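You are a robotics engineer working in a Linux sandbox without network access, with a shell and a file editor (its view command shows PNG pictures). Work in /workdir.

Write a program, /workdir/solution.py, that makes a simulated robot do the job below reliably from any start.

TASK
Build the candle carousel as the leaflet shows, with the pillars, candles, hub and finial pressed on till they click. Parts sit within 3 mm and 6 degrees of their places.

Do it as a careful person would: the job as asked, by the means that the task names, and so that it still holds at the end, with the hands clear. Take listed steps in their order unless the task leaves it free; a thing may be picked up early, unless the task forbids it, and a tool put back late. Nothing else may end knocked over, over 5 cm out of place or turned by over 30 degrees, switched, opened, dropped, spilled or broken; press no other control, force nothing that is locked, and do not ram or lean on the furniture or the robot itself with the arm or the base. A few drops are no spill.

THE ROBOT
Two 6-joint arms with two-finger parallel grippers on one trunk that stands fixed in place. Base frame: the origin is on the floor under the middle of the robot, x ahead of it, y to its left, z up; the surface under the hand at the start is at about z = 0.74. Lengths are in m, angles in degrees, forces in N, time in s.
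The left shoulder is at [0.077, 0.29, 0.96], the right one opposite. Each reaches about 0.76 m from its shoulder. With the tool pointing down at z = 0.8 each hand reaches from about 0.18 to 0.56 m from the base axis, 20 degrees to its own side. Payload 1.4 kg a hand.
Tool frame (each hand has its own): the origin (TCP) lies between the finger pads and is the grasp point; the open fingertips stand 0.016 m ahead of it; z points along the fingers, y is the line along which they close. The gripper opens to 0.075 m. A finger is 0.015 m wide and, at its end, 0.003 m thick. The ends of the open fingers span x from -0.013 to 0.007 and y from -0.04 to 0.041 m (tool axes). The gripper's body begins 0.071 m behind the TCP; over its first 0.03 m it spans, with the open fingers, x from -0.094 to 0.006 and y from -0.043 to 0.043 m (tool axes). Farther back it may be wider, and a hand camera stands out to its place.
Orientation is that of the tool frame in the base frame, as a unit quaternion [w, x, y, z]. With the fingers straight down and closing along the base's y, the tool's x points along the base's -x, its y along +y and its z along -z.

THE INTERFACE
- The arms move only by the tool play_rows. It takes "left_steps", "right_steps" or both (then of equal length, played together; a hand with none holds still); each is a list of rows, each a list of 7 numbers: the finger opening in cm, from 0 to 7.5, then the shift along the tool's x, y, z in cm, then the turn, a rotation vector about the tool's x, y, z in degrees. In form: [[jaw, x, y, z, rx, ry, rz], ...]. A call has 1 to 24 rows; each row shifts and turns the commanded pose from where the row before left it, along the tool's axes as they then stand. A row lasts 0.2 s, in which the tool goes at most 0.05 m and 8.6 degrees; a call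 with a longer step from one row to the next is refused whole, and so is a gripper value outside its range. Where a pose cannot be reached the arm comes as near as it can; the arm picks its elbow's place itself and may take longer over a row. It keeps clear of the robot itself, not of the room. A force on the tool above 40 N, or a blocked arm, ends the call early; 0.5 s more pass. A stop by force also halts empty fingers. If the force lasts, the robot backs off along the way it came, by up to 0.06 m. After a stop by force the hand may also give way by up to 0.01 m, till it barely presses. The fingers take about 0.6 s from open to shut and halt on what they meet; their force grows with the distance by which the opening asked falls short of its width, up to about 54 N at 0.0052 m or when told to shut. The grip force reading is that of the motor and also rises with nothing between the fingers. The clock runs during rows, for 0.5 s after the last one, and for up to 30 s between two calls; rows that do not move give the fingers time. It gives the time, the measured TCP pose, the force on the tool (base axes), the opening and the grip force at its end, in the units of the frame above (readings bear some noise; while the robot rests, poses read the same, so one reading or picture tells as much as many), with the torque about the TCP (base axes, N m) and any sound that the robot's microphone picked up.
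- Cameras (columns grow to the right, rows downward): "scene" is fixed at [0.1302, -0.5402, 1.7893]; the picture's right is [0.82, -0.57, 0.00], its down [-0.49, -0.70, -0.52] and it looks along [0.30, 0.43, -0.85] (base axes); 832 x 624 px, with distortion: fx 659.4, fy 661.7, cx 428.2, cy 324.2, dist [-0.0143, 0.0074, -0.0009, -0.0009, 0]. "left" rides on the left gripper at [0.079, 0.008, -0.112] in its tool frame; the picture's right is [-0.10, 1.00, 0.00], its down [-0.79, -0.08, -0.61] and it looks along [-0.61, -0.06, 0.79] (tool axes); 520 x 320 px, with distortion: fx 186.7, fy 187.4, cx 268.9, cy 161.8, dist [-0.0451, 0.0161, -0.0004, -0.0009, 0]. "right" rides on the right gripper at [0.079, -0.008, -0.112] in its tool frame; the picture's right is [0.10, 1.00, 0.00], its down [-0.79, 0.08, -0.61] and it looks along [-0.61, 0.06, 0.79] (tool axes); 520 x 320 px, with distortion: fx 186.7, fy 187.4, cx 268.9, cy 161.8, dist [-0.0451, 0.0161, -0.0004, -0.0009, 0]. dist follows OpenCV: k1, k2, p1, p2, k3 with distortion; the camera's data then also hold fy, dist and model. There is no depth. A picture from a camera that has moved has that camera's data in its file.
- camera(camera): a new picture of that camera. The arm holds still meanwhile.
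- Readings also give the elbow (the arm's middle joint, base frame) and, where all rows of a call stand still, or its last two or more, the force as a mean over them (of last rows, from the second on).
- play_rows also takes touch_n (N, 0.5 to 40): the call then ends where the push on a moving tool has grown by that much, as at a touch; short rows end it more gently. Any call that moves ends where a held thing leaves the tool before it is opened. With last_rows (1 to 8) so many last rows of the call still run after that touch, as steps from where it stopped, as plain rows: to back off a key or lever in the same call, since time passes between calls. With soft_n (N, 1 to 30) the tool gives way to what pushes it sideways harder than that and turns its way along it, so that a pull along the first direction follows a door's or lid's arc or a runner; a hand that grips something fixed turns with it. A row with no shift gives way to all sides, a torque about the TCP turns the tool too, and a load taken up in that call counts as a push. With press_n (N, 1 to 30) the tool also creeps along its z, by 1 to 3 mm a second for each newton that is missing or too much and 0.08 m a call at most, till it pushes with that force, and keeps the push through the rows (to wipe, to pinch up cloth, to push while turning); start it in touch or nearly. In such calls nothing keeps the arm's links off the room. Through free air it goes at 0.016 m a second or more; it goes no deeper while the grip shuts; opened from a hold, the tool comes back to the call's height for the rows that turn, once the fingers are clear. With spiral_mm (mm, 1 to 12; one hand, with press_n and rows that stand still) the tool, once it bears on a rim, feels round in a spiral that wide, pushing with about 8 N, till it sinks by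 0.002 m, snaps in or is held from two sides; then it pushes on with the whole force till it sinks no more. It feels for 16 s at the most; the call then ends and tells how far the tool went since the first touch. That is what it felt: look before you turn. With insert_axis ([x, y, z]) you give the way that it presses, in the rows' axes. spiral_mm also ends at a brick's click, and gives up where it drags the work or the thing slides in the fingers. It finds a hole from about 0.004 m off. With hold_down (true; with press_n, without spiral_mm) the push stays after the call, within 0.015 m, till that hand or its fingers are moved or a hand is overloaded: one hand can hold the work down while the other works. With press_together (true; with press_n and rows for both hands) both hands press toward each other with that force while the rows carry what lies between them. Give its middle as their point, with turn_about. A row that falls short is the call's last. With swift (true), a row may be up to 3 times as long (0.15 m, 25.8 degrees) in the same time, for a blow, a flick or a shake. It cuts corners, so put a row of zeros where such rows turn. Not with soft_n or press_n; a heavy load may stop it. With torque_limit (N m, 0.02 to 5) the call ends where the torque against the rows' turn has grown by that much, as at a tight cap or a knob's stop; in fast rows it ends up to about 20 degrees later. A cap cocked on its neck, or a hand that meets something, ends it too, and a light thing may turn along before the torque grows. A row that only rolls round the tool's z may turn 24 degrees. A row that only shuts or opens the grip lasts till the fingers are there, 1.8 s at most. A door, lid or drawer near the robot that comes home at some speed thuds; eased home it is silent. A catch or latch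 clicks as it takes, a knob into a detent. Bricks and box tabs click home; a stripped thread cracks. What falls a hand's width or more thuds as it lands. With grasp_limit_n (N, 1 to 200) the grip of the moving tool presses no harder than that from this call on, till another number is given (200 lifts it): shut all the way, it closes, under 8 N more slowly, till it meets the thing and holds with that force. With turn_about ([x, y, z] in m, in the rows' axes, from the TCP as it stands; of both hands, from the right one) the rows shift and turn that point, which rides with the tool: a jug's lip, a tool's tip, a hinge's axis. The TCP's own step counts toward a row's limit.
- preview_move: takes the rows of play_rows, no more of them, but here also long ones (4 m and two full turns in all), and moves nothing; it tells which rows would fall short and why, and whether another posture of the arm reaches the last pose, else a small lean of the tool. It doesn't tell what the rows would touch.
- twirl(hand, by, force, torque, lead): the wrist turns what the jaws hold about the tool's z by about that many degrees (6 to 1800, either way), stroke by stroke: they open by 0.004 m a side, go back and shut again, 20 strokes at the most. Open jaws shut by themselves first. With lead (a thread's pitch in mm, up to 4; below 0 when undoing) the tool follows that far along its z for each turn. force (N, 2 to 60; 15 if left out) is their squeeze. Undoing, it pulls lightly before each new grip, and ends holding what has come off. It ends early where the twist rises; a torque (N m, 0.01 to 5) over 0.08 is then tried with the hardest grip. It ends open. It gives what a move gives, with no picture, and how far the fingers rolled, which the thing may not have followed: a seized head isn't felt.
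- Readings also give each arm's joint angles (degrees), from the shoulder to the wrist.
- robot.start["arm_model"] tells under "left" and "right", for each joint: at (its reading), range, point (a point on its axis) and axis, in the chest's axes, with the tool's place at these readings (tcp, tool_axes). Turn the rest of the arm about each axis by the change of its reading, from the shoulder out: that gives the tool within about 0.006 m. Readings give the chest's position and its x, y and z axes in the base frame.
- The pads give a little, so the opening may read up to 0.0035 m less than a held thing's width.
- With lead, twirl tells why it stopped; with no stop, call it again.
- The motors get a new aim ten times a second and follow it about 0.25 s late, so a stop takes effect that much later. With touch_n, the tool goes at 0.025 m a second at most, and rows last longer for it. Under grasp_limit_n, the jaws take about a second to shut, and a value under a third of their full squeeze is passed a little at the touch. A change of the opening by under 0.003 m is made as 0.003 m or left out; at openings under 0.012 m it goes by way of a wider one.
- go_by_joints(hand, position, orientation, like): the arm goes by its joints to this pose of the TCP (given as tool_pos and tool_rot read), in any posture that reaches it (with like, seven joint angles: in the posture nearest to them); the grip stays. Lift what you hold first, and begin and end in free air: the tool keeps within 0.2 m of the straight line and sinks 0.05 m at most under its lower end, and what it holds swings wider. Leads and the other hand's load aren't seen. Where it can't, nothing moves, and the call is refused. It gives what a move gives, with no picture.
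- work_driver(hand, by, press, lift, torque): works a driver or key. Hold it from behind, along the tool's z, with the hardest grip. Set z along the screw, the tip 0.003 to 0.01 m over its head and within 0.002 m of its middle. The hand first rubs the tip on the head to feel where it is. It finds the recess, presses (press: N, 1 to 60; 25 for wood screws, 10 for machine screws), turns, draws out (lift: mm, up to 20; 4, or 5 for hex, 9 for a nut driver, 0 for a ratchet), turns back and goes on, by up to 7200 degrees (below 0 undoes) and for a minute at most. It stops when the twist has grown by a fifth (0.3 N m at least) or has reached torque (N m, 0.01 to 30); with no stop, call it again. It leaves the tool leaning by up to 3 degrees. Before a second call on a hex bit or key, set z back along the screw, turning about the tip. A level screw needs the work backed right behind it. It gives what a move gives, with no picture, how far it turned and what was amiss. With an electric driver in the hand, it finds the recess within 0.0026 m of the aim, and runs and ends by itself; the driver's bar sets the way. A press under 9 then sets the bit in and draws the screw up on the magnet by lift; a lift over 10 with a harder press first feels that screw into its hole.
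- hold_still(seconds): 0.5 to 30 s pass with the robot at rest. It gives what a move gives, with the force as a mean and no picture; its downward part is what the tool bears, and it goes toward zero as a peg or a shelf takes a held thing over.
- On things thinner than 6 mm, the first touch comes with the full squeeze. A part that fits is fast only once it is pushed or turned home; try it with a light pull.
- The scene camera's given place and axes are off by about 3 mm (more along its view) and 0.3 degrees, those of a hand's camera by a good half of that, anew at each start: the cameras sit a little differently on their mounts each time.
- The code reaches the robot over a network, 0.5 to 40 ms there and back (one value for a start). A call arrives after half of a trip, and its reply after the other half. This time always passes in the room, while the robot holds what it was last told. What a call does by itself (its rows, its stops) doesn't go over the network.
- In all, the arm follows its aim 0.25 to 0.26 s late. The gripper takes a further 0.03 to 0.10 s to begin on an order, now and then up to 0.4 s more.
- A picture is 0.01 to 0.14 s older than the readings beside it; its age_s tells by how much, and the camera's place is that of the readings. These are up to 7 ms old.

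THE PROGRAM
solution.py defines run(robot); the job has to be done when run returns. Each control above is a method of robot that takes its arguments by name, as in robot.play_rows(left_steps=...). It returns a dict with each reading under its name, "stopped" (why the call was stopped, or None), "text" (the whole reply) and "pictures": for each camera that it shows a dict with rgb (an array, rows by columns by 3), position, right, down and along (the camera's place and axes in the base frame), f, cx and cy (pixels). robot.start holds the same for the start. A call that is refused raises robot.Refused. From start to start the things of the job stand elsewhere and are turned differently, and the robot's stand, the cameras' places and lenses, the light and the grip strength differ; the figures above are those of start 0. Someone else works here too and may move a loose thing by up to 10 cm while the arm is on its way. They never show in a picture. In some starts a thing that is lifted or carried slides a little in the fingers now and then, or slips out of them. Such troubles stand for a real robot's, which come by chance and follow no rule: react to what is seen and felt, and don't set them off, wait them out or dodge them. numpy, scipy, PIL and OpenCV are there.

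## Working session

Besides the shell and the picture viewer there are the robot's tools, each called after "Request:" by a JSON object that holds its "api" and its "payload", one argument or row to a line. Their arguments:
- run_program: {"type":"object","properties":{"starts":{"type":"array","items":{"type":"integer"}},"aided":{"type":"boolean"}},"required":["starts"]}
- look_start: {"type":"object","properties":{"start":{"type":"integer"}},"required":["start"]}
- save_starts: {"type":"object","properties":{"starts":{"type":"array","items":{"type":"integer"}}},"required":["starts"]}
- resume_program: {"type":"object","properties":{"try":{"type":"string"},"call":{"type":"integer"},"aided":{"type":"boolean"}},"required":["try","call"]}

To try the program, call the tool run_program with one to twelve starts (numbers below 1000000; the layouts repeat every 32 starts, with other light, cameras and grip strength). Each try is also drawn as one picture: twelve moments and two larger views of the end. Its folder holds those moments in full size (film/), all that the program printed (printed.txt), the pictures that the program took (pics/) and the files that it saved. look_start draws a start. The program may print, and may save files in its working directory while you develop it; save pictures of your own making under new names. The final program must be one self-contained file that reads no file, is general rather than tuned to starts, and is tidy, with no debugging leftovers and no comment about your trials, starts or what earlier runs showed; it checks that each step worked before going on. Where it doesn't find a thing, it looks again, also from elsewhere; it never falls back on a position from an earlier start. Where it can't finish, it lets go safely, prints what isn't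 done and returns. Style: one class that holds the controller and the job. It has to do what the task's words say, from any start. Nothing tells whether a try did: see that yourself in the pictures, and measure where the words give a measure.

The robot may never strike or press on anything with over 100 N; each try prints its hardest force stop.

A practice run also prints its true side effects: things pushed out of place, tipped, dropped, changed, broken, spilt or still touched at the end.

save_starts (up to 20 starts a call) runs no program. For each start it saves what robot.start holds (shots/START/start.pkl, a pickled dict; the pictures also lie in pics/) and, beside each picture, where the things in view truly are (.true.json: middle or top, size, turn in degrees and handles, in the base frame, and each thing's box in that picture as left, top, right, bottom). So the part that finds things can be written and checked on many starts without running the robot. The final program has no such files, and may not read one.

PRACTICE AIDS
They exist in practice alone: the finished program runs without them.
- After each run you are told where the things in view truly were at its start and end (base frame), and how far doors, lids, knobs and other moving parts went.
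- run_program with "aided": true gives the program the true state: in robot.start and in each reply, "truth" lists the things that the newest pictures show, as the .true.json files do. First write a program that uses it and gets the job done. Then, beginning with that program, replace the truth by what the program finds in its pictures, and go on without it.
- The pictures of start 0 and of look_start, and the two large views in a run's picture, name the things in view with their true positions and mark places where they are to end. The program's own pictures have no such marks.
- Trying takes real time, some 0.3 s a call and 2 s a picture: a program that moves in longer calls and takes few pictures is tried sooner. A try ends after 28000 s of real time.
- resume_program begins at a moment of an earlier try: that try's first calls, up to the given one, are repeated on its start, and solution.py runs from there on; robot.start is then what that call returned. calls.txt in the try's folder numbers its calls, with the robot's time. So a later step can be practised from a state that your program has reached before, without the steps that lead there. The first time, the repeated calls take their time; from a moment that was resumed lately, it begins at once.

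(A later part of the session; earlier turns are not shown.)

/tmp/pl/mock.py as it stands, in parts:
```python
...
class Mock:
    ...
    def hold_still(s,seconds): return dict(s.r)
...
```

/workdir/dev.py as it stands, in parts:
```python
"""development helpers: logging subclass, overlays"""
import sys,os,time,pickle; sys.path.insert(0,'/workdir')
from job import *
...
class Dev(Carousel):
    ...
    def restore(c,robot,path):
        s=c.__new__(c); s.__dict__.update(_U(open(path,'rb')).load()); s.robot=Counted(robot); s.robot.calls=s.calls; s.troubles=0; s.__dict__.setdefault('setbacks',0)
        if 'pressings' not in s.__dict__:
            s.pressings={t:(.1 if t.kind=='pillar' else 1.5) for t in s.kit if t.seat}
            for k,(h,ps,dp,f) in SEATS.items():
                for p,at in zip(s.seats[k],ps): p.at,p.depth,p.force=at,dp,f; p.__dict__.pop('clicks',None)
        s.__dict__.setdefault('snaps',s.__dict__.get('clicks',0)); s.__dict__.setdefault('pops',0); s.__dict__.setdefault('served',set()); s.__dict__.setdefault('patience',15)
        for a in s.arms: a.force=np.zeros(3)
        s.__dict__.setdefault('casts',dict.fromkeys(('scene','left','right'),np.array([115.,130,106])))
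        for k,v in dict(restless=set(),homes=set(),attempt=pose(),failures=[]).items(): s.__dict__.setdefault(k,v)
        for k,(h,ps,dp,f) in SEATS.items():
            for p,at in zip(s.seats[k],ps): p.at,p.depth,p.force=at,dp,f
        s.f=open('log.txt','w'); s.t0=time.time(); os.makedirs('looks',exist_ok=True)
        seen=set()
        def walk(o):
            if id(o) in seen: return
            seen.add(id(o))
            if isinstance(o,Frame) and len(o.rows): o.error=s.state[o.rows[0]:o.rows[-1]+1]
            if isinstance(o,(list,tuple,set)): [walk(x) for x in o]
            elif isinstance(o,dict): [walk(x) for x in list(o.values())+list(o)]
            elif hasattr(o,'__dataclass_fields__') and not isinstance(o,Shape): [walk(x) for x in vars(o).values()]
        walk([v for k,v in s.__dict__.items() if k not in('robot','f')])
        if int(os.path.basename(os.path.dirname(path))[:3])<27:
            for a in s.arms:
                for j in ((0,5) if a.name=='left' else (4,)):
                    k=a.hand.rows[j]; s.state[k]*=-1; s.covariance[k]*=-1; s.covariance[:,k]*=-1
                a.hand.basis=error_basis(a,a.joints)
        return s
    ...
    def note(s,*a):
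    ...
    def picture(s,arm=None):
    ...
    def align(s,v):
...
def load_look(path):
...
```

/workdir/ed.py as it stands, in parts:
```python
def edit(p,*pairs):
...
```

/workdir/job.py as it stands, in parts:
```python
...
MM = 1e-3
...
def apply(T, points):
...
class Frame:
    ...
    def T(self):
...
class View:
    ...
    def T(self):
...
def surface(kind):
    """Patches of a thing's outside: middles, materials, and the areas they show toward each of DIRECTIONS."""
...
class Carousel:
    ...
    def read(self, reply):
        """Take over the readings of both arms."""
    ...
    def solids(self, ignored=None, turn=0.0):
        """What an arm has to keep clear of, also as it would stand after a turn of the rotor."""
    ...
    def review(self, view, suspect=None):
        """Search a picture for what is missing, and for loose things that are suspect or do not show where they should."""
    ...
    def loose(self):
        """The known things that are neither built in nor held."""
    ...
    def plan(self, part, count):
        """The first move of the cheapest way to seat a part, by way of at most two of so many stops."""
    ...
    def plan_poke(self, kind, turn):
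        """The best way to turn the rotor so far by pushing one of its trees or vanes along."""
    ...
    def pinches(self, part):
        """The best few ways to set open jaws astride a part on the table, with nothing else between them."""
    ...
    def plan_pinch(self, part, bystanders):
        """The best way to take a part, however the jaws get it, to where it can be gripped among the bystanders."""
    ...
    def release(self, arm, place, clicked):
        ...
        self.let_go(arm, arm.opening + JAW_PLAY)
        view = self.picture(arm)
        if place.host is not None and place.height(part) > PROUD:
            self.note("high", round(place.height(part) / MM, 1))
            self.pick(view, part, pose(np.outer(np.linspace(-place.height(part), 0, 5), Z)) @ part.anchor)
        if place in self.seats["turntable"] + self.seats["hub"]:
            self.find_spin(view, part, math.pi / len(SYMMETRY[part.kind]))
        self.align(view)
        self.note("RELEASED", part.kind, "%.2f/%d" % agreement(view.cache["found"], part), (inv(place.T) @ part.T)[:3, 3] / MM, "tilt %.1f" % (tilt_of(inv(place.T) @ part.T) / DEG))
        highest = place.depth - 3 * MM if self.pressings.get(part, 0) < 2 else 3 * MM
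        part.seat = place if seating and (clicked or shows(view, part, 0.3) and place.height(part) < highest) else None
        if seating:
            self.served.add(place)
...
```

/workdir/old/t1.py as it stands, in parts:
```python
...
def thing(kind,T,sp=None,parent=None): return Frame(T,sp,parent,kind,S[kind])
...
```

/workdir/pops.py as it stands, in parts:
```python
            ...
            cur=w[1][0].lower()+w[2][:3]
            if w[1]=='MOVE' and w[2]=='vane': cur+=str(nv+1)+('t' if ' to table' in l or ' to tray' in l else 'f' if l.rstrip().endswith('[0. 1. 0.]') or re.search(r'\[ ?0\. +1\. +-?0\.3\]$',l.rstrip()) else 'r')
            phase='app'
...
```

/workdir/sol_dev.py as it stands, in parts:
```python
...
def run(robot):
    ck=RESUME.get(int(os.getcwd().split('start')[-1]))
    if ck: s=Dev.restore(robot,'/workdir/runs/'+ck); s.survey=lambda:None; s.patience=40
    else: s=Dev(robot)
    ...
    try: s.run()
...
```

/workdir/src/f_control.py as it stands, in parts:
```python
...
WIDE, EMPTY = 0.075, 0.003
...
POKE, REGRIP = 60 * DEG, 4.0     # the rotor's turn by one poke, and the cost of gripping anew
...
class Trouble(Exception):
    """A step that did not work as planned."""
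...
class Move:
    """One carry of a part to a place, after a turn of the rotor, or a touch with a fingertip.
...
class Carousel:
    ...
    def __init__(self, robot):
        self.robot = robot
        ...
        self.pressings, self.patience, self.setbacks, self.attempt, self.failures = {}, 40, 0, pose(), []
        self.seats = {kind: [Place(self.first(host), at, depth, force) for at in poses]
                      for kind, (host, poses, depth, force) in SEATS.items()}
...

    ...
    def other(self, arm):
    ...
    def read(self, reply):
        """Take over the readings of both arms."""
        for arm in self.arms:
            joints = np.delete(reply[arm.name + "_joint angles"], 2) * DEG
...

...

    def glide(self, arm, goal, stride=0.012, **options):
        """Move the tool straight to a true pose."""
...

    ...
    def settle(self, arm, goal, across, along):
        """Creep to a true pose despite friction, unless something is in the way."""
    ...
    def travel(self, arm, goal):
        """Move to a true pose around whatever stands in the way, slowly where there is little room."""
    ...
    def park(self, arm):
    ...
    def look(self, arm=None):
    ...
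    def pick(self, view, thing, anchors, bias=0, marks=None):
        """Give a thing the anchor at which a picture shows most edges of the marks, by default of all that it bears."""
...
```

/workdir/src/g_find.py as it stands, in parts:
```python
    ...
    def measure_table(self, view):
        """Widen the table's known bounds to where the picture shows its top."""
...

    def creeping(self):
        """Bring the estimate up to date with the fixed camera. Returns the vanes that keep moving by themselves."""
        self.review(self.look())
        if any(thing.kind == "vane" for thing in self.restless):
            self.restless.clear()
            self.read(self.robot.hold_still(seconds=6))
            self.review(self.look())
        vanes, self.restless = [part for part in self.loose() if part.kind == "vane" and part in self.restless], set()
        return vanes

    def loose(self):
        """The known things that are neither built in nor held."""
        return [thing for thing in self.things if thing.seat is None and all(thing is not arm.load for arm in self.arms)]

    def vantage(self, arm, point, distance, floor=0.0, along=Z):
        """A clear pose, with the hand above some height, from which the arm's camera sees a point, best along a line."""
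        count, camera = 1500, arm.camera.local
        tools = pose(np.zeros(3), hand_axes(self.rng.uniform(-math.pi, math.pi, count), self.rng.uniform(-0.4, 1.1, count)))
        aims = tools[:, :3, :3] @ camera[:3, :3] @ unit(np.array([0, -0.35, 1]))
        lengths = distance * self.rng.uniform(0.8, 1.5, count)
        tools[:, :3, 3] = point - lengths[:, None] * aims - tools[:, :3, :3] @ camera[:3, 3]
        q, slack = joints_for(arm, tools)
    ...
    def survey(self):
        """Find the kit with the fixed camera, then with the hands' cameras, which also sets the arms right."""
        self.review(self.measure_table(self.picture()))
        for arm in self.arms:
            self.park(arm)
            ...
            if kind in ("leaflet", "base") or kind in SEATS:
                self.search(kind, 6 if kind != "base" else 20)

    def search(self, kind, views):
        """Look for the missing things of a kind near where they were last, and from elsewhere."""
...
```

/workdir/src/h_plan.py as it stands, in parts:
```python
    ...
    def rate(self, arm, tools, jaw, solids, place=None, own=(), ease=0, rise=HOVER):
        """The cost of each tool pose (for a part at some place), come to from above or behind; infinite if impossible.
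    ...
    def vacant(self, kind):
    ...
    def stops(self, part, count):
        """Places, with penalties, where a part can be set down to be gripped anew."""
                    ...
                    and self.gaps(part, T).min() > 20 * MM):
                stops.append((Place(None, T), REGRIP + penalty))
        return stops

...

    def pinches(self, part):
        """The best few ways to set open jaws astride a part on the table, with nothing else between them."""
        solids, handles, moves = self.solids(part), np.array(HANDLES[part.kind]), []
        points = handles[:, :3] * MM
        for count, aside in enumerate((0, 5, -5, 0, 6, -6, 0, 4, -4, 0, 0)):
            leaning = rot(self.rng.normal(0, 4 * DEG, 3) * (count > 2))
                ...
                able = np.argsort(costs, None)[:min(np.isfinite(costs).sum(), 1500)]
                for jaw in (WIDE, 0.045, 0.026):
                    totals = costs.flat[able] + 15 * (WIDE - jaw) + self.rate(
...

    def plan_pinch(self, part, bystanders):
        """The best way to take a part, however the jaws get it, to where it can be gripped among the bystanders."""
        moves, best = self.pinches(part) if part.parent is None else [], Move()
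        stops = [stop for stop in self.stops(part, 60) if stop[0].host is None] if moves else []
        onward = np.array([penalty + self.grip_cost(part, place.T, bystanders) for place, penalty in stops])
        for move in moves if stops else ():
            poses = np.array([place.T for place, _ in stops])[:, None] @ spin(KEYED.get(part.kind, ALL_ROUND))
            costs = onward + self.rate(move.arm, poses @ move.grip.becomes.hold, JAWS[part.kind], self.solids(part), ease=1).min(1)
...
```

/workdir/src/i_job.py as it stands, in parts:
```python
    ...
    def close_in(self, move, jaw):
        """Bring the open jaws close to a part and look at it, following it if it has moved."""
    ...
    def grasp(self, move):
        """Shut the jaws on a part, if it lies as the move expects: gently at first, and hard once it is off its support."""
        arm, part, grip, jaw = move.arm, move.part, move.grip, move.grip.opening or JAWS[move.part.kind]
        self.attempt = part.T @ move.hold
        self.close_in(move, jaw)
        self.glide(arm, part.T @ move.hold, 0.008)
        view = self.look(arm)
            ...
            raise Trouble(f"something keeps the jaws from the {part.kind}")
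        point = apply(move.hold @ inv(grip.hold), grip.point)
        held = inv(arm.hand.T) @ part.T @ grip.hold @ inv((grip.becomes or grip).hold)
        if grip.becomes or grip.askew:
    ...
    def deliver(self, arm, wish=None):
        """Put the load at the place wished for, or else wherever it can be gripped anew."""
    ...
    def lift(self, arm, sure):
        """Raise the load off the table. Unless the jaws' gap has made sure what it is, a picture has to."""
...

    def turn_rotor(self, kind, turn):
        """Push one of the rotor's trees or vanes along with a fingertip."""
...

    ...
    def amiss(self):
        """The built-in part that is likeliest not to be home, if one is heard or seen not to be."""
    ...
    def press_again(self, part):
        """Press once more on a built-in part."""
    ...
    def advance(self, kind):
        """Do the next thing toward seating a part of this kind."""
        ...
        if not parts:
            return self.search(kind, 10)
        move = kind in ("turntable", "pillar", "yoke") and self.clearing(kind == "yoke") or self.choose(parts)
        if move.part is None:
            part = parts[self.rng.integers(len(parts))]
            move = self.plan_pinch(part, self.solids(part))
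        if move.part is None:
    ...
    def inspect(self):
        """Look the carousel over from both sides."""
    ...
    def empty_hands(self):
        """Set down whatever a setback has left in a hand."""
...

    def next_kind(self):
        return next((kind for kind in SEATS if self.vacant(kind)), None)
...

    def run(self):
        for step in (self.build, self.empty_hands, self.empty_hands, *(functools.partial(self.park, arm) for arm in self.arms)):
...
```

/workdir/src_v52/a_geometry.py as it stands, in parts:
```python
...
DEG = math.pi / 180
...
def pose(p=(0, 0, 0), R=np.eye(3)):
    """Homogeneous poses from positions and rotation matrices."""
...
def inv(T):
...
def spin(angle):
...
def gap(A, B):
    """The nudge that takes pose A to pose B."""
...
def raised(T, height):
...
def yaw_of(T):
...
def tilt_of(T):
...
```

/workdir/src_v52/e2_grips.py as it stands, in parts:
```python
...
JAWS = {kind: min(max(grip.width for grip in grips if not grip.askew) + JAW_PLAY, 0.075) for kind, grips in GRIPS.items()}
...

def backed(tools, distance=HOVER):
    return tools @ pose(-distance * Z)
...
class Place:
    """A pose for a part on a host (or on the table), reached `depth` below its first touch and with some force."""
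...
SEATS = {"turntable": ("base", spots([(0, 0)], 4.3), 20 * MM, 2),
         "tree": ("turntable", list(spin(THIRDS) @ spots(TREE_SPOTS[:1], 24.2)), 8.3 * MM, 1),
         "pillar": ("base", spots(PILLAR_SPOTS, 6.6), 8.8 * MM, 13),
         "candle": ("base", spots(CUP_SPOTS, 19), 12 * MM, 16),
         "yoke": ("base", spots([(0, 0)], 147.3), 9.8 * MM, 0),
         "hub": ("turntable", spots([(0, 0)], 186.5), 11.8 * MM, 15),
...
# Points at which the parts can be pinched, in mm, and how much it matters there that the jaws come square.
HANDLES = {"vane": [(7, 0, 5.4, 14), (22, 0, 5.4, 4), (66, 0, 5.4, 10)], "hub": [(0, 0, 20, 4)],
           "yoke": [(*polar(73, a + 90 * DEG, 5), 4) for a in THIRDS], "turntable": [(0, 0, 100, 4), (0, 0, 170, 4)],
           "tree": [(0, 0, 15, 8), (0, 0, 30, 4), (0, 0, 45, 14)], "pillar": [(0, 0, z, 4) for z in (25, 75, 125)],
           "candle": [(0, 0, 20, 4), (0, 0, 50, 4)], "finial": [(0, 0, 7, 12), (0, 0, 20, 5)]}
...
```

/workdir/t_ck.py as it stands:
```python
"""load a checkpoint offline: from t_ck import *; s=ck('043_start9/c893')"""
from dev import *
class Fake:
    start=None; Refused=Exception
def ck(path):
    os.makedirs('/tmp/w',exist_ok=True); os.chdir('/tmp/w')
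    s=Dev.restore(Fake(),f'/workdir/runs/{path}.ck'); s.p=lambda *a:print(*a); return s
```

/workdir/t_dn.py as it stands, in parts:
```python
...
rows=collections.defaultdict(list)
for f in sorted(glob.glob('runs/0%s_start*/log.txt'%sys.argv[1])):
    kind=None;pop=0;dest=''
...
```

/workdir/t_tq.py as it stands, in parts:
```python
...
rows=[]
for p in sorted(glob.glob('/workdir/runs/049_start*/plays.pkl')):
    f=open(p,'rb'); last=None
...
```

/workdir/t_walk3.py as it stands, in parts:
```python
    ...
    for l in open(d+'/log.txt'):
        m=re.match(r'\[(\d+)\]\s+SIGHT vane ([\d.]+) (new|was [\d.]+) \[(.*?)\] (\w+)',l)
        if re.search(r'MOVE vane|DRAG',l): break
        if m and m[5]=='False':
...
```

```bash
cd /workdir; cat > t_walk5.py <<'E'
"""early walkers per run: vanes whose pose differs between first scene looks; and walking after being set down"""
import sys,glob,re; sys.path.insert(0,'/workdir')
from dev import *
num=lambda s:np.array([float(x) for x in re.findall(r'-?\d+\.?\d*',s)])
tot=walk=0
for d in sorted(glob.glob('runs/05[0-3]_start*')+glob.glob('runs/049_start*'),key=lambda d:int(d.split('start')[1])%32):
    if not os.path.exists(d+'/log.txt'): continue
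    L=open(d+'/log.txt').read().split('\n')
    if not os.path.exists(d+'/looks/002.pkl'): continue
    first=[num(l.split('new')[1])[:2] for l in L if l.startswith('[0]') and 'SIGHT vane' in l and 'False' in l]
    v,th,_=load_look(d+'/looks/002.pkl'); out=[]
    t2=next(int(l[1:l.index(']')]) for l in L if 'LOOK 2 ' in l)
    doubts=[num(l.split('[')[2])[:2] for l in L if l.startswith('[%d]'%t2) and 'DOUBT vane' in l]
    for t in th:
        if t.kind=='vane' and any(np.linalg.norm(t.T[:2,3]/MM-p)<3 for p in doubts) and t.T[2,3]<.756:
            c=apply(t.T,np.array([.128,0,0]))[:2]; out.append('(%.0f,%.0f) r%.2f piv(%.0f,%.0f) r%.2f'%(*t.T[:2,3]/MM,np.linalg.norm(t.T[:2,3]-(.06,.3)),*c/MM,np.linalg.norm(c-(.06,.3))))
    sets=[]
    for k,l in enumerate(L):
        if 'MOVE vane' in l and 'to table' in l:
            p=num(l.split('to table')[1])[:2]; nxt=next((j for j in range(k+1,len(L)) if 'STEP' in L[j]),len(L))
            if any('RELEASED' in x for x in L[k:nxt]):
                later=[num(x.split('from')[1])[:2] for x in L[nxt:] if 'MOVE vane' in x]
                dm=min([np.linalg.norm(q-p) for q in later]+[999]); tot+=1; walk+=dm>15
                sets.append('%.0f'%dm)
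    print(d[5:],int(d.split('start')[1])%32,'t2',t2,' ; '.join(out),'| set',*sets)
print(tot,walk)
E
export OMP_NUM_THREADS=1; python3 t_walk5.py | cut -c1-200
```

```text
050_start0 0 t2 17  | set 1 77 46 5
050_start1 1 t2 16 (192,387) r0.16 piv(214,262) r0.16 ; (617,558) r0.61 piv(514,633) r0.56 | set 72 5 3
052_start66 2 t2 18 (318,560) r0.37 piv(439,524) r0.44 | set
052_start67 3 t2 20 (683,185) r0.63 piv(754,290) r0.69 | set 1 1 4 1 71 7
052_start68 4 t2 17  | set 4
053_start69 5 t2 20 (487,178) r0.44 piv(613,188) r0.56 | set 76 39 4
052_start69 5 t2 20 (486,177) r0.44 piv(612,187) r0.56 | set 2 1 37 2
052_start70 6 t2 17 (510,279) r0.45 piv(636,264) r0.58 | set 7 2
052_start71 7 t2 17 (336,555) r0.38 piv(368,431) r0.33 | set
049_start8 8 t2 16 (597,271) r0.54 piv(689,357) r0.63 ; (558,448) r0.52 piv(610,563) r0.61 | set 34 3
053_start73 9 t2 18 (701,274) r0.64 piv(585,223) r0.53 ; (598,452) r0.56 piv(719,489) r0.69 | set 3
052_start73 9 t2 21 (700,274) r0.64 piv(584,223) r0.53 ; (598,452) r0.56 piv(719,489) r0.69 | set 3
053_start41 9 t2 18 (598,452) r0.56 piv(721,484) r0.69 ; (705,264) r0.65 piv(586,219) r0.53 ; (369,221) r0.32 piv(331,342) r0.27 | set 44 2
049_start10 10 t2 17  | set 6 3
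052_start75 11 t2 18 (517,175) r0.47 piv(642,189) r0.59 ; (329,519) r0.35 piv(217,459) r0.22 | set 2
052_start76 12 t2 18 (598,386) r0.55 piv(666,279) r0.61 | set
052_start77 13 t2 18 (214,278) r0.16 piv(243,401) r0.21 ; (340,492) r0.34 piv(465,515) r0.46 | set 3
052_start78 14 t2 19 (763,366) r0.71 piv(648,418) r0.60 | set 175 2
052_start79 15 t2 18 (629,408) r0.58 piv(587,288) r0.53 | set 4
053_start80 16 t2 18 (777,248) r0.72 piv(773,375) r0.72 | set
049_start17 17 t2 14  | set 136 4
049_start18 18 t2 17  | set 47 2 5
050_start19 19 t2 15 (636,340) r0.58 piv(758,372) r0.70 | set 5 168
053_start19 19 t2 17 (636,340) r0.58 piv(758,372) r0.70 | set 2 4
049_start19 19 t2 15 (636,340) r0.58 piv(758,372) r0.70 | set 5
050_start20 20 t2 15  | set
049_start20 20 t2 15  | set
053_start21 21 t2 18 (433,473) r0.41 piv(346,565) r0.39 ; (173,-493) r0.80 piv(239,-601) r0.92 | set 999
053_start85 21 t2 20 (438,500) r0.43 piv(341,583) r0.40 | set 2
049_start22 22 t2 16  | set 2 2
049_start23 23 t2 17 (256,215) r0.21 piv(242,341) r0.19 ; (601,537) r0.59 piv(558,419) r0.51 | set 47 2 390
050_start24 24 t2 15 (654,280) r0.59 piv(763,344) r0.70 | set 3 3 3
049_start24 24 t2 17 (654,280) r0.59 piv(763,344) r0.70 | set 203 4 999
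053_start89 25 t2 16 (590,359) r0.53 piv(703,301) r0.64 ; (638,265) r0.58 piv(659,141) r0.62 ; (684,430) r0.64 piv(801,477) r0.76 | set 96 3
050_start25 25 t2 13 (684,433) r0.64 piv(801,481) r0.76 ; (590,362) r0.53 piv(703,304) r0.64 ; (639,269) r0.58 piv(660,144) r0.62 | set
053_start25 25 t2 15 (684,433) r0.64 piv(802,481) r0.76 ; (590,362) r0.53 piv(703,304) r0.64 ; (639,269) r0.58 piv(660,144) r0.62 | set 3
049_start25 25 t2 14 (684,433) r0.64 piv(801,481) r0.76 ; (590,362) r0.53 piv(703,304) r0.64 ; (639,269) r0.58 piv(660,144) r0.62 | set
050_start26 26 t2 17 (490,592) r0.52 piv(373,641) r0.46 | set 2 10
050_start27 27 t2 17 (565,194) r0.52 piv(661,276) r0.60 | set 2
053_start27 27 t2 17 (565,194) r0.52 piv(662,276) r0.60 | set 4 3
053_start91 27 t2 18 (563,198) r0.51 piv(659,280) r0.60 ; (506,500) r0.49 piv(380,487) r0.37 | set 135
050_start28 28 t2 17 (513,428) r0.47 piv(640,440) r0.60 | set
050_start29 29 t2 17 (604,512) r0.58 piv(579,387) r0.53 | set 2
050_start30 30 t2 16  | set 1 2 47 8
053_start30 30 t2 16  | set 176 4 210 108 7 7
050_start31 31 t2 15  | set
79 24
```

```bash
cd /workdir; for s in 80 91; do ls runs/053_start$s | grep -v ck | tr '\n' ' '; tail -8 runs/053_start$s/log.txt | cut -c1-220; tail -3 runs/053_start$s/calls.txt | cut -c1-200; cat runs/053_start$s/printed.txt | tail -5; done; python3 moves.py 53 | cut -c1-620
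```

```text
log.txt looks pics plays.pkl printed.txt solution.py [1003] LOOK 178 left moved [ 0.3  1.1 -0.7 -0.2  0.1 -0.1] 1.25s vane 0.43/23 vane 0.53/54 leaf 0.50/95
[1003]    RELEASED vane 0.88/94 [-1.8  2.2  0.9] tilt 0.2
[1003]    DOUBT leaflet 0.50/95 0.00 0.00 [774.  -93.7 744.8]
[1003]    DOUBT vane 0.43/23 0.42 0.59 [587.7 413.2 751.8]
[1003]    DOUBT vane 0.53/54 0.04 0.06 [365.  344.4 764.6]
[1003] LOOK 179 scene moved [-0. -0. -0.  0. -0.  0.] 3.29s hub 0.54/80
[1003] LOOK 180 scene moved [ 0. -0. -0.  0.  0.  0.] 4.04s hub 0.55/79
[1003]    DOUBT vane 0.59/49 0.15 0.97 [365.  344.5 764.5]
log.txt looks pics plays.pkl printed.txt solution.py [1011]    DOUBT vane 0.97/107 0.79 0.94 [288.9 276.5 765.2]
[1011]    SIGHT vane 1.17 was 0.97 [289.  276.6 764. ] True [ 0.1  0.1 -1.1]
[1011]    confirm vane 0.97/107 True [ 0.  -0.  -0.1] [ 0.  -0.1  0. ]
[1014] LOOK 165 left moved [ 0.   0.2 -0.1  0.   0.1 -0.1] 3.33s fing 0.36/103 fing 0.35/80
[1014]    near 0.88/106
[1017]    shut 10.9 9.8 [-0.3 -0.6 -0.3]
[1025] LOOK 166 left moved [ 0.5  0.1 -0.7  0.  -0.  -0.1] 1.85s tray 0.42/181 vane 0.04/89 vane 0.98/45
[1025]    DRAWN tray 0.30/270 [-4.2 -0.  28.8] [0.3 1.1 0.1]
start19 [1428]  turR:6 treL:11 treR:11 poke treL:11 pilR:12,p+p pilR:12,9,+p pilR:8,p+p canR:9,+p canL:19,+p canR:12,+p yokR:8,21,-12 RE-pilpp RE-pilpp RE-pil+p hubR:8,pp+p vanL:! vanR:12 vanL:9 vanL:12,15 poke vanR:12 vanL>T: vanR:10 vanL>T:! vanL>T: poke poke vanL:10 finR:! finR:15,ppp+p
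start21 [794]  vanR>T: finL>T: turR:10 treR:13 treR>T:! treR>T: treR>T: treL:14,9,???? treR>T:!? treR>T:!???????????????????!???????????????????!??????????????????!
start25 [1226]  turR:13 treR:16 treL:9 treR:11 pilL:13,p+p pilL:15,p+p pilL:16,p+p canL:12,+p canR:8,+p canL:13,11,12,11,14,12,15,14,15,14,+p yokR:15,-+11 hubL:14,p+p vanL:11 vanL:8 poke vanL:11,6 poke vanL:8 vanL>T: poke vanL:15 vanL>T:!?!?!?!?!?!?!?! vanL>T:! vanL>T:!?!
start27 [1409]  finR>T: turR:13 treL:11 treR:10 treL:10 pilL:11,+p pilR:9,p+p pilL:14,pp+p canR:9,+p canL:18,+p canR:15,+p yokR:15,-12,+ hubL:10,pp+p vanL:11 poke vanL:9 poke poke vanL:11,13 poke RE-van poke vanL:13 vanL>T: vanL:13,5 vanL>T: vanL:15 finR:16,+p
start30 [1726]  turR:12 treL:13 treR:17 poke treR:11 pilL:6,+p pilR:11,p+p pilR:9,+p canR:12,15,+p canL:14,+p canR:12,12,6,+p yokR:12,5,--++10 hubR:7,pp+p vanL:14 poke vanL:6 poke vanL:9 vanL>T: vanL>T: vanL:9 vanL>T: vanL>T:13 vanL>T: poke vanL:--+9 RE-pilpp RE-pil poke RE-pil+p vanL>T: poke poke vanL:12,12 finR>T: finR>T: finL:11,p+p
start41 [1528]  turR:18 treR:11 treR:10,11 poke treR:20 pilR:14,+p pilR:12,p+p pilL:11,p+p canR:14,15,15,+p canL:14,+p canR:13,+p finR>T: yokR:11,-+18,12,---+17,++ hubL:9,p+p vanL:14 poke vanL:! vanL:12,16,8,--+11 RE-pil+p vanL:--14,15 RE-pil+p RE-pilpp RE-pil+p vanL>T: vanR>T:! vanL>T: vanL:13 poke vanL:9,?!?!?!?!?????!?!??!?!?!?!?!
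start69 [1376]  vanL>T: turR:10,11 treR:7 treR:17 treR:15,12 pilL:14,+p pilR:10,p+p pilR:12,p+p canR:14,9,+p canL:14,15,15,13,11,10,11,+p canR:13,+p yokR:10,-+-+10 hubR:11,pp+p vanL:15 vanL:6 vanL:13 vanL:11 vanL>T: vanL>T:! poke vanL>T: vanL:13 vanL:10 finR:15,9,+p
start73 [1362]  turR:10 treR:12 treR:9 poke treR:12 pilR:11,+p pilL:17,p+p pilR:15,18,p+p canL:12,+p canR:14,p+p canR:10,+p yokR:9,10 hubL:11,pp+p vanL:12,12 poke vanL:14,6 vanL:11,10,11,13 vanL>T: vanL:10,12,?!?! vanL>T:! vanL>T:!?!?!?!?!?!?! poke vanL:9,?!?!?!?!?!?!?!?!?!?!?!
start80 [1003]  turR:13 vanL>T:! treL:7 treL:13 treR:8 pilL:10,+p pilR:11,p+p pilR:14,11,+p canR:12,+p canL:13,16,13,+p canR:11,+p yokR:12,-10,+ hubL:15,p+p vanL:7 poke vanL:! vanL:16 poke vanL:! vanL:14,7 poke poke vanL:!!
start85 [1518]  vanR>T: finL>T: turR:10 treR:9 treR>T: treL:12 treR>T: treR:9 pilR:15,p+p pilR:13,p+p pilL:13,10,pp+p canL:13,9,+p canR:12,+p canR:10,+p yokR:8,9 hubR:5,pp+p vanR:15 poke vanL:12,10,8,13 poke poke vanL:6 vanL:6 vanL:! poke vanL:12 poke poke vanL:13 finL:13,p--p++p RE-fin+p
start89 [1225]  turR:12 treL:15 vanL>T:! treL:9 treR:9 pilL:11,+p vanL>T:! vanL>T:! pilL:9,+p pilL:12,+p canL:10,+p canR:11,+p canL:12,+p yokR:8,---++10,+ hubL:! hubL:9,pp+p vanL:8 vanL:13 poke vanL:12 poke vanL:9,8 vanL>T: poke vanL>T:!?!?!?!?!?! vanL>T: vanL:6,?!?!?!?!?!?!?!?!?!?!?!
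start91 [1025] ? vanL>T: vanL>T:! finR>T: turR:24 treL:11 treL:13 treR:14 pilL:17,12,+p pilR:9,+p pilL:15,pp+p canR:13,16,18,+p canL:15,+p canR:14,+p yokR:6,14 hubL:12,pp+p vanL:10 poke vanL:11 poke vanL:tail: cannot open 'runs/053_start80/calls.txt' for reading: No such file or directory
tail: cannot open 'runs/053_start91/calls.txt' for reading: No such file or directory
```

```bash
cd /workdir; dmesg 2>/dev/null | tail -5; free -m; cat /sys/fs/cgroup/memory.events /sys/fs/cgroup/memory.max /sys/fs/cgroup/memory.peak 2>/dev/null; stat -c '%y %n' runs/053_start{80,91,19}/log.txt; export OMP_NUM_THREADS=1; ls -t runs/053_start80/*.ck | head -1; cat > /tmp/a.py <<'E'
import sys,resource,glob,os; sys.path.insert(0,'/workdir')
rss=lambda:resource.getrusage(resource.RUSAGE_SELF).ru_maxrss//1024
import numpy, cv2; print('libs',rss())
import time; t=time.process_time()
from t_ck import *
print('import',rss(),time.process_time()-t)
t=time.process_time()
for k in KIT: surface(k)
print('surface',rss(),time.process_time()-t)
s=ck('053_start80/'+os.path.basename(max(glob.glob('/workdir/runs/053_start80/*.ck'),key=os.path.getmtime))[:-3])
parts=[t for t in s.loose() if t.kind=='vane']
for n in (0,40,200):
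    t=time.process_time(); s.plan(parts[0],n); print('plan',n,rss(),time.process_time()-t)
p=[p for p in parts if p.parent is None][0]
t=time.process_time(); s.pinches(p); print('pinches',rss(),time.process_time()-t)
t=time.process_time(); s.plan_pinch(p,s.solids(p)); print('plan_pinch',rss(),time.process_time()-t)
t=time.process_time(); s.plan_poke('vane',1); print('poke',rss(),time.process_time()-t)
v,th,d=load_look('/workdir/runs/053_start80/looks/180.pkl'); v.camera=s.scene
t=time.process_time(); s.align(v); print('align',rss(),time.process_time()-t)
t=time.process_time(); s.review(v); print('review',rss(),time.process_time()-t)
E
python3 /tmp/a.py | cut -c1-100
```

```text
               total        used        free      shared  buff/cache   available
Mem:            3984         398        2912          13         936        3586
Swap:              0           0           0
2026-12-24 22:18:57.387200342 +0000 runs/053_start80/log.txt
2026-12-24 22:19:22.643199207 +0000 runs/053_start91/log.txt
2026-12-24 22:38:12.327148474 +0000 runs/053_start19/log.txt
runs/053_start80/c686.ck
libs 42
import 113 0.708657776
surface 113 2.294030954
plan 0 113 0.3182130550000002
plan 40 113 3.460721983
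plan 200 133 15.337168892
pinches 142 1.4647869549999974
plan_pinch 142 5.192103796999998
poke 142 2.9525683339999986Traceback (most recent call last):
  File "/tmp/a.py", line 19, in <module>
    t=time.process_time(); s.align(v); print('align',rss(),time.process_time()-t)
                           ~~~~~~~^^^
  File "/workdir/dev.py", line 111, in align
    s.p('LOOK',v.cache['n'],arm.name if arm else 'scene','moved',mm(gap(before,arm.hand.T if arm else s.scene.T)),'%.2fs'%(time.time()-t),' '.join('%s %.2f/%d'%(o.thing.kind[:4],*agreement([o])) for o in f if len(o.points)>15 and (agreement([o])[0]<.55 or arm and o.thing is arm.load)))
               ~~~~~~~^^^^^
KeyError: 'n'
```

```bash
cd /workdir; export OMP_NUM_THREADS=1; cp -r src src_v53; grep -n "def raised" -B2 -A6 src/a_geometry.py; grep -n "def yaw_of" -A3 src/a_geometry.py; grep -n "def spin" -A4 src/a_geometry.py; grep -n "def shows" -A6 src/d_fit.py; grep -n "def agreement" -A8 src/d_fit.py; grep -n "vane" src/b2_parts.py; cat build.py; head -c 600 runs/053_start25/calls.txt
```

```text
84-
85-
86:def raised(T, height):
87-    return pose(Z * height) @ T
88-
89-
90-def swing(a, b):
91-    """The smallest rotation that takes direction a to direction b."""
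92-    axis = np.cross(a, b)
96:def yaw_of(T):
97-    return math.atan2(T[1, 0], T[0, 0])
98-
99-
65:def spin(angle):
66-    return pose(R=about(Z, angle))
67-
68-
69-def nudged(T, d):
133:def shows(view, thing, least):
134-    """Whether a picture bears a thing's pose out, as far as it can tell."""
135-    share, count = agreement(view.cache["found"], thing)
136-    return share >= least or count < 12
137-
138-
139-def best_turn(view, found, degrees):
126:def agreement(found, *things):
127-    """The share of edge samples (of some things, or of all) that lie on a fitting edge, and how many there are."""
128-    hits = [o.trust * (np.abs(o.offsets) < 1.0) for o in found if not things or o.thing in things]
129-    hits = np.concatenate(hits) if hits else np.zeros(0)
130-    return (float(hits.mean()) if len(hits) else 0.0), len(hits)
131-
132-
133-def shows(view, thing, least):
134-    """Whether a picture bears a thing's pose out, as far as it can tell."""
45:        "vane": make_shape([], [box(-3.3, 3.3, -3.3, 3.3, -12, 0, PALE), box(-4.5, 42.3, -4.9, 4.9, 0, 10.7, PALE),
"""concatenate src/*.py into job.py"""
import glob,re
order='a_geometry a2_kinematics b_shapes b2_parts c_camera d_fit d2_detect e_body e2_grips f_control g_find h_plan i_job'.split()
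import os
out=[]
for n in order:
    p=f'/workdir/src/{n}.py'
    if not os.path.exists(p): continue
    s=re.sub(r'^from \w+ import \*\n','',open(p).read()).strip('\n')
    out.append(('\n' if s.startswith(' ') else '\n\n')*bool(out)+s+'\n')
open('/workdir/job.py','w').write(''.join(out))
1 0.1 s camera
2 12.1 s play_rows
3 15.2 s play_rows
4 15.2 s camera
5 20.9 s play_rows
6 20.9 s camera
7 24.6 s play_rows
8 24.7 s camera
9 30.7 s play_rows
10 30.7 s camera
11 36.9 s play_rows
12 36.9 s camera
13 40.9 s play_rows
14 44.9 s play_rows
15 44.9 s camera
16 49.1 s play_rows
17 49.1 s camera
18 54.4 s play_rows
19 54.4 s camera
20 59.0 s play_rows
21 59.0 s camera
22 62.5 s play_rows
23 62.6 s camera
24 69.9 s hold_still
25 69.9 s camera
26 74.7 s play_rows
27 74.7 s camera
28 76.8 s play_rows
29 76.8 s camera
30 77.7 s play_rows
31 78.7 s play_rows
32 80.4 s play_rows
33 80.4 s c
```

```bash
cd /workdir; export OMP_NUM_THREADS=1; cat > /tmp/e.py <<'E'
import sys; sys.path.insert(0,'/workdir')
from ed import edit
edit('e2_grips.py',('''def backed(tools''','''def crept(T, angles):
    """The poses of a vane on the table that has crept round, as it may, about a point just beyond its blade."""
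    pivot = apply(T, 128 * MM * X)
    return pose(pivot) @ spin(angles) @ pose(-pivot) @ T


def backed(tools'''))
edit('f_control.py',
('''        """Take over the readings of both arms."""
''','''        """Take over the time and the readings of both arms."""
        self.time = reply["t"]
'''),
('''    def glide(self''','''    def pause(self, seconds):
        self.read(self.robot.hold_still(seconds=seconds))

    def glide(self'''),
('''        self.seats = {kind''','''        self.surveyed, self.inspected = False, False
        self.seats = {kind'''))
edit('g_find.py',(('    def creeping(self):','    def loose('),'''    def creeping(self):
        """Watch the restless vanes on the table. Returns how fast those turn that keep moving by themselves."""
        vanes = [thing for thing in self.loose() if thing in self.restless and thing.kind == "vane" and not thing.parent]
        seen, rates = self.time, {}
        if vanes:
            self.pause(4 if self.surveyed else 0.5)
            view, most = self.picture(), 3 * (self.time - seen)
            for vane in vanes:
                before = vane.T
                self.pick(view, vane, crept(vane.anchor, np.r_[0, np.arange(-most, most, 1.2)] * DEG), 3)
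                rates[vane] = yaw_of(vane.T @ inv(before)) / (self.time - seen)
        self.restless = {vane for vane, rate in rates.items() if abs(rate) > 0.8 * DEG}
        return {vane: rate for vane, rate in rates.items() if vane in self.restless}

    def straying(self, T, angle):
        """For what share of its way a vane that creeps round so far is off the table or out of the hands' reach."""
        points = crept(T, np.linspace(0, angle, 16))[:, :2, 3]
        reach = np.min([np.linalg.norm(points - arm.foot[:2], axis=1) for arm in self.arms], 0)
        return np.mean((reach > 0.71) | ((points < self.table[0]) | (points > self.table[1])).any(1))

'''),
('''        """Find the kit with the fixed camera, then with the hands' cameras, which also sets the arms right."""
        self.review(self.measure_table(self.picture()))
''','''        """Find the kit with the fixed camera, then with the hands' cameras, which also sets the arms right."""
        self.surveyed = True
'''),
('''                self.search(kind, 6 if kind != "base" else 20)
''','''                self.search(kind, 6 if kind != "base" else 20)
        self.setbacks = 0
'''))
edit('h_plan.py',
('''                stops.append((Place(None, T), REGRIP + penalty))''',
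'''                stops.append((Place(None, T), REGRIP + penalty + 2 * (part.kind == "vane" and self.straying(T, 2.5) > 0)))'''),
('''    def pinches(self, part):
        """The best few ways to set open jaws astride a part on the table, with nothing else between them."""
        solids, handles, moves = self.solids(part), np.array(HANDLES[part.kind]), []
''','''    def pinches(self, part, moving=False):
        """The best few ways to set open jaws astride a part on the table, with nothing else between them."""
        solids, handles, moves = self.solids(part), np.array(HANDLES[part.kind][:1 if moving else None]), []
'''),
('enumerate((0, 5, -5, 0, 6, -6, 0, 4, -4, 0, 0)):','enumerate((0,) if moving else (0, 5, -5, 0, 6, -6, 0, 4, -4, 0, 0)):'),
('for jaw in (WIDE, 0.045, 0.026):','for jaw in (WIDE,) if moving else (WIDE, 0.045, 0.026):'),
('''    def plan_pinch(self, part, bystanders):
        """The best way to take a part, however the jaws get it, to where it can be gripped among the bystanders."""
        moves, best = self.pinches(part) if part.parent is None else [], Move()
''','''    def plan_pinch(self, part, bystanders, moves=None):
        """The best way to take a part, however the jaws get it, to where it can be gripped among the bystanders."""
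        moves, best = moves or (self.pinches(part) if part.parent is None else []), Move()
'''),
('''        for move in moves if stops else ():
''','''        onward += self.rng.random(len(stops))
        for move in moves if stops else ():
'''))
edit('e2_grips.py',('[(7, 0, 5.4, 14), (22, 0, 5.4, 4), (66','[(22, 0, 5.4, 4), (7, 0, 5.4, 14), (66'))
edit('i_job.py',
('''        """Shut the jaws on a part, if it lies as the move expects: gently at first, and hard once it is off its support."""
        arm, part, grip, jaw = move.arm, move.part, move.grip, move.grip.opening or JAWS[move.part.kind]
        self.attempt = part.T @ move.hold
        self.close_in(move, jaw)
''','''        """Take hold of a part, if it lies as the move expects."""
        arm, part = move.arm, move.part
        self.attempt = part.T @ move.hold
        self.close_in(move, move.grip.opening or JAWS[part.kind])
'''),
('''        point = apply(move.hold @ inv(grip.hold), grip.point)
''','''        self.shut(move)

    def shut(self, move):
        """Shut the jaws on a part. Where they come askew: gently at first, and hard once it is off its support."""
        arm, part, grip, jaw = move.arm, move.part, move.grip, move.arm.jaw
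        point = apply(move.hold @ inv(grip.hold), grip.point)
'''),
('''    def turn_rotor(self''','''    def catch(self, vane, rate):
        """Set wide jaws astride a creeping vane's way, take it and lay it down anew. Tells whether they get there."""
        seen, start = self.time, vane.anchor
        vane.anchor = crept(start, 11 * rate)
        move = min(self.pinches(vane, moving=True), default=Move())
        arm, goal = move.arm, vane.T @ move.hold if move.arm else None
        vane.anchor = start
        self.note("CATCH", vane.T[:3, 3] / MM, "rate %.1f cost %.1f" % (rate / DEG, move.cost), arm and (arm.name, move.hold[:3, 2].round(2), move.hold[:3, 1].round(2)))
        if arm is None:
            return False
        self.attempt, arm.jaw = goal, WIDE
        if not self.surveyed:
            self.look(arm)
        self.travel(arm, raised(backed(goal, 30 * MM), 20 * MM))
        vane.anchor, seen = crept(start, rate * (self.time - seen)), self.time
        expected = vane.T
        self.review(self.look(arm))
        vane = move.part = next((thing for thing in self.loose() if thing.kind == "vane" and tilt_of(inv(expected) @ thing.T) < 20 * DEG
                                 and np.linalg.norm(gap(expected, thing.T) * (1, 1, 1, 0, 0, 0.1)) < 70 * MM), None)
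        if vane is None:
            raise Trouble("the creeping vane is not where it was heading")
        self.pause(0.5)
        self.note("caught up", gap(expected, vane.T)[:3] / MM, vane.T[:3, 3] / MM, "lead %.1f" % (self.time - seen + 2.5))
        vane.anchor = crept(vane.anchor, rate * (self.time - seen + 2.5))
        if np.isinf(self.rate(arm, vane.T @ move.hold, WIDE, self.solids(vane), ease=1.5)):
            raise Trouble("the vane has crept out of the jaws' way")
        self.glide(arm, raised(vane.T @ move.hold, -1.5 * MM), 0.01)
        self.settle(arm, raised(vane.T @ move.hold, -1.5 * MM), 5 * MM, 2 * MM)
        self.shut(move)
        self.lift(arm, False)
        self.park(self.other(arm))
        self.review(self.look())
        self.deliver(arm, self.plan_pinch(vane, self.solids(vane), [move]).place)
        return True

    def calm(self):
        """Catch the creeping vane that strays most; before the survey, only one that strays. Tells whether one is."""
        rates = self.creeping()
        straying = {vane: self.straying(vane.T, 100 * rate) for vane, rate in rates.items()}
        return any(self.catch(vane, rates[vane]) for vane in sorted(rates, key=straying.get, reverse=True)
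                   if self.surveyed or straying[vane])

    def turn_rotor(self'''),
('''            return self.search(kind, 10)
        move = kind in''','''            return self.search(kind, 10)
        parts = [part for part in parts if part not in self.restless]
        if not parts:
            return self.pause(5)
        move = kind in'''),
(('    def next_kind(self):','    def run(self):'),'''    def step(self):
        """Look anew and do what is due. Tells whether a last look has found all in place."""
        self.empty_hands()
        self.pause(0.5)
        self.review(self.look() if self.surveyed else self.measure_table(self.look()))
        if self.calm():
            return False
        part, kind = self.amiss(), next((kind for kind in SEATS if self.vacant(kind)), None)
        done, self.inspected = self.inspected and not (part or kind), not (part or kind)
        if not self.surveyed:
            self.survey()
        elif part:
            self.press_again(part)
        elif kind:
            self.advance(kind)
        elif not done:
            self.inspect()
        return done

    def build(self):
        """Take one step after the other, till the job is done or there are too many setbacks in a row."""
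        for _ in range(200):
            self.note("STEP", next((kind for kind in SEATS if self.vacant(kind)), None) if self.surveyed else "survey")
            try:
                if self.setbacks > 10 or self.step():
                    return
            except Trouble as trouble:
                self.note("TROUBLE", trouble)
                self.setbacks += 1
                self.failures.append(self.attempt)
                print("Setback:", trouble)

'''))
E
python3 /tmp/e.py; python3 build.py; sed -i "s/dict(restless=set(),/dict(surveyed=True,inspected=False,time=0,restless=set(),/; s/^MAXTROUBLE,MAXREAL,STOPAT=.*/MAXTROUBLE,MAXREAL,STOPAT=36,3600,('turntable',)/" dev.py; sed -i 's/ s.survey=lambda:None;//' sol_dev.py; cp sol_dev.py solution.py; grep -n "hold_still" mock.py | head -3; grep -n "^def spin" -B6 src/a_geometry.py | head -12
```

```text
25:    def hold_still(s,seconds): return dict(s.r)
59-def about(axis, angles):
60-    """Rotation matrices about a unit axis."""
61-    k, angles = skew(axis), np.asarray(angles)[..., None, None]
62-    return np.eye(3) + np.sin(angles) * k + (1 - np.cos(angles)) * (k @ k)
63-
64-
65:def spin(angle):
```

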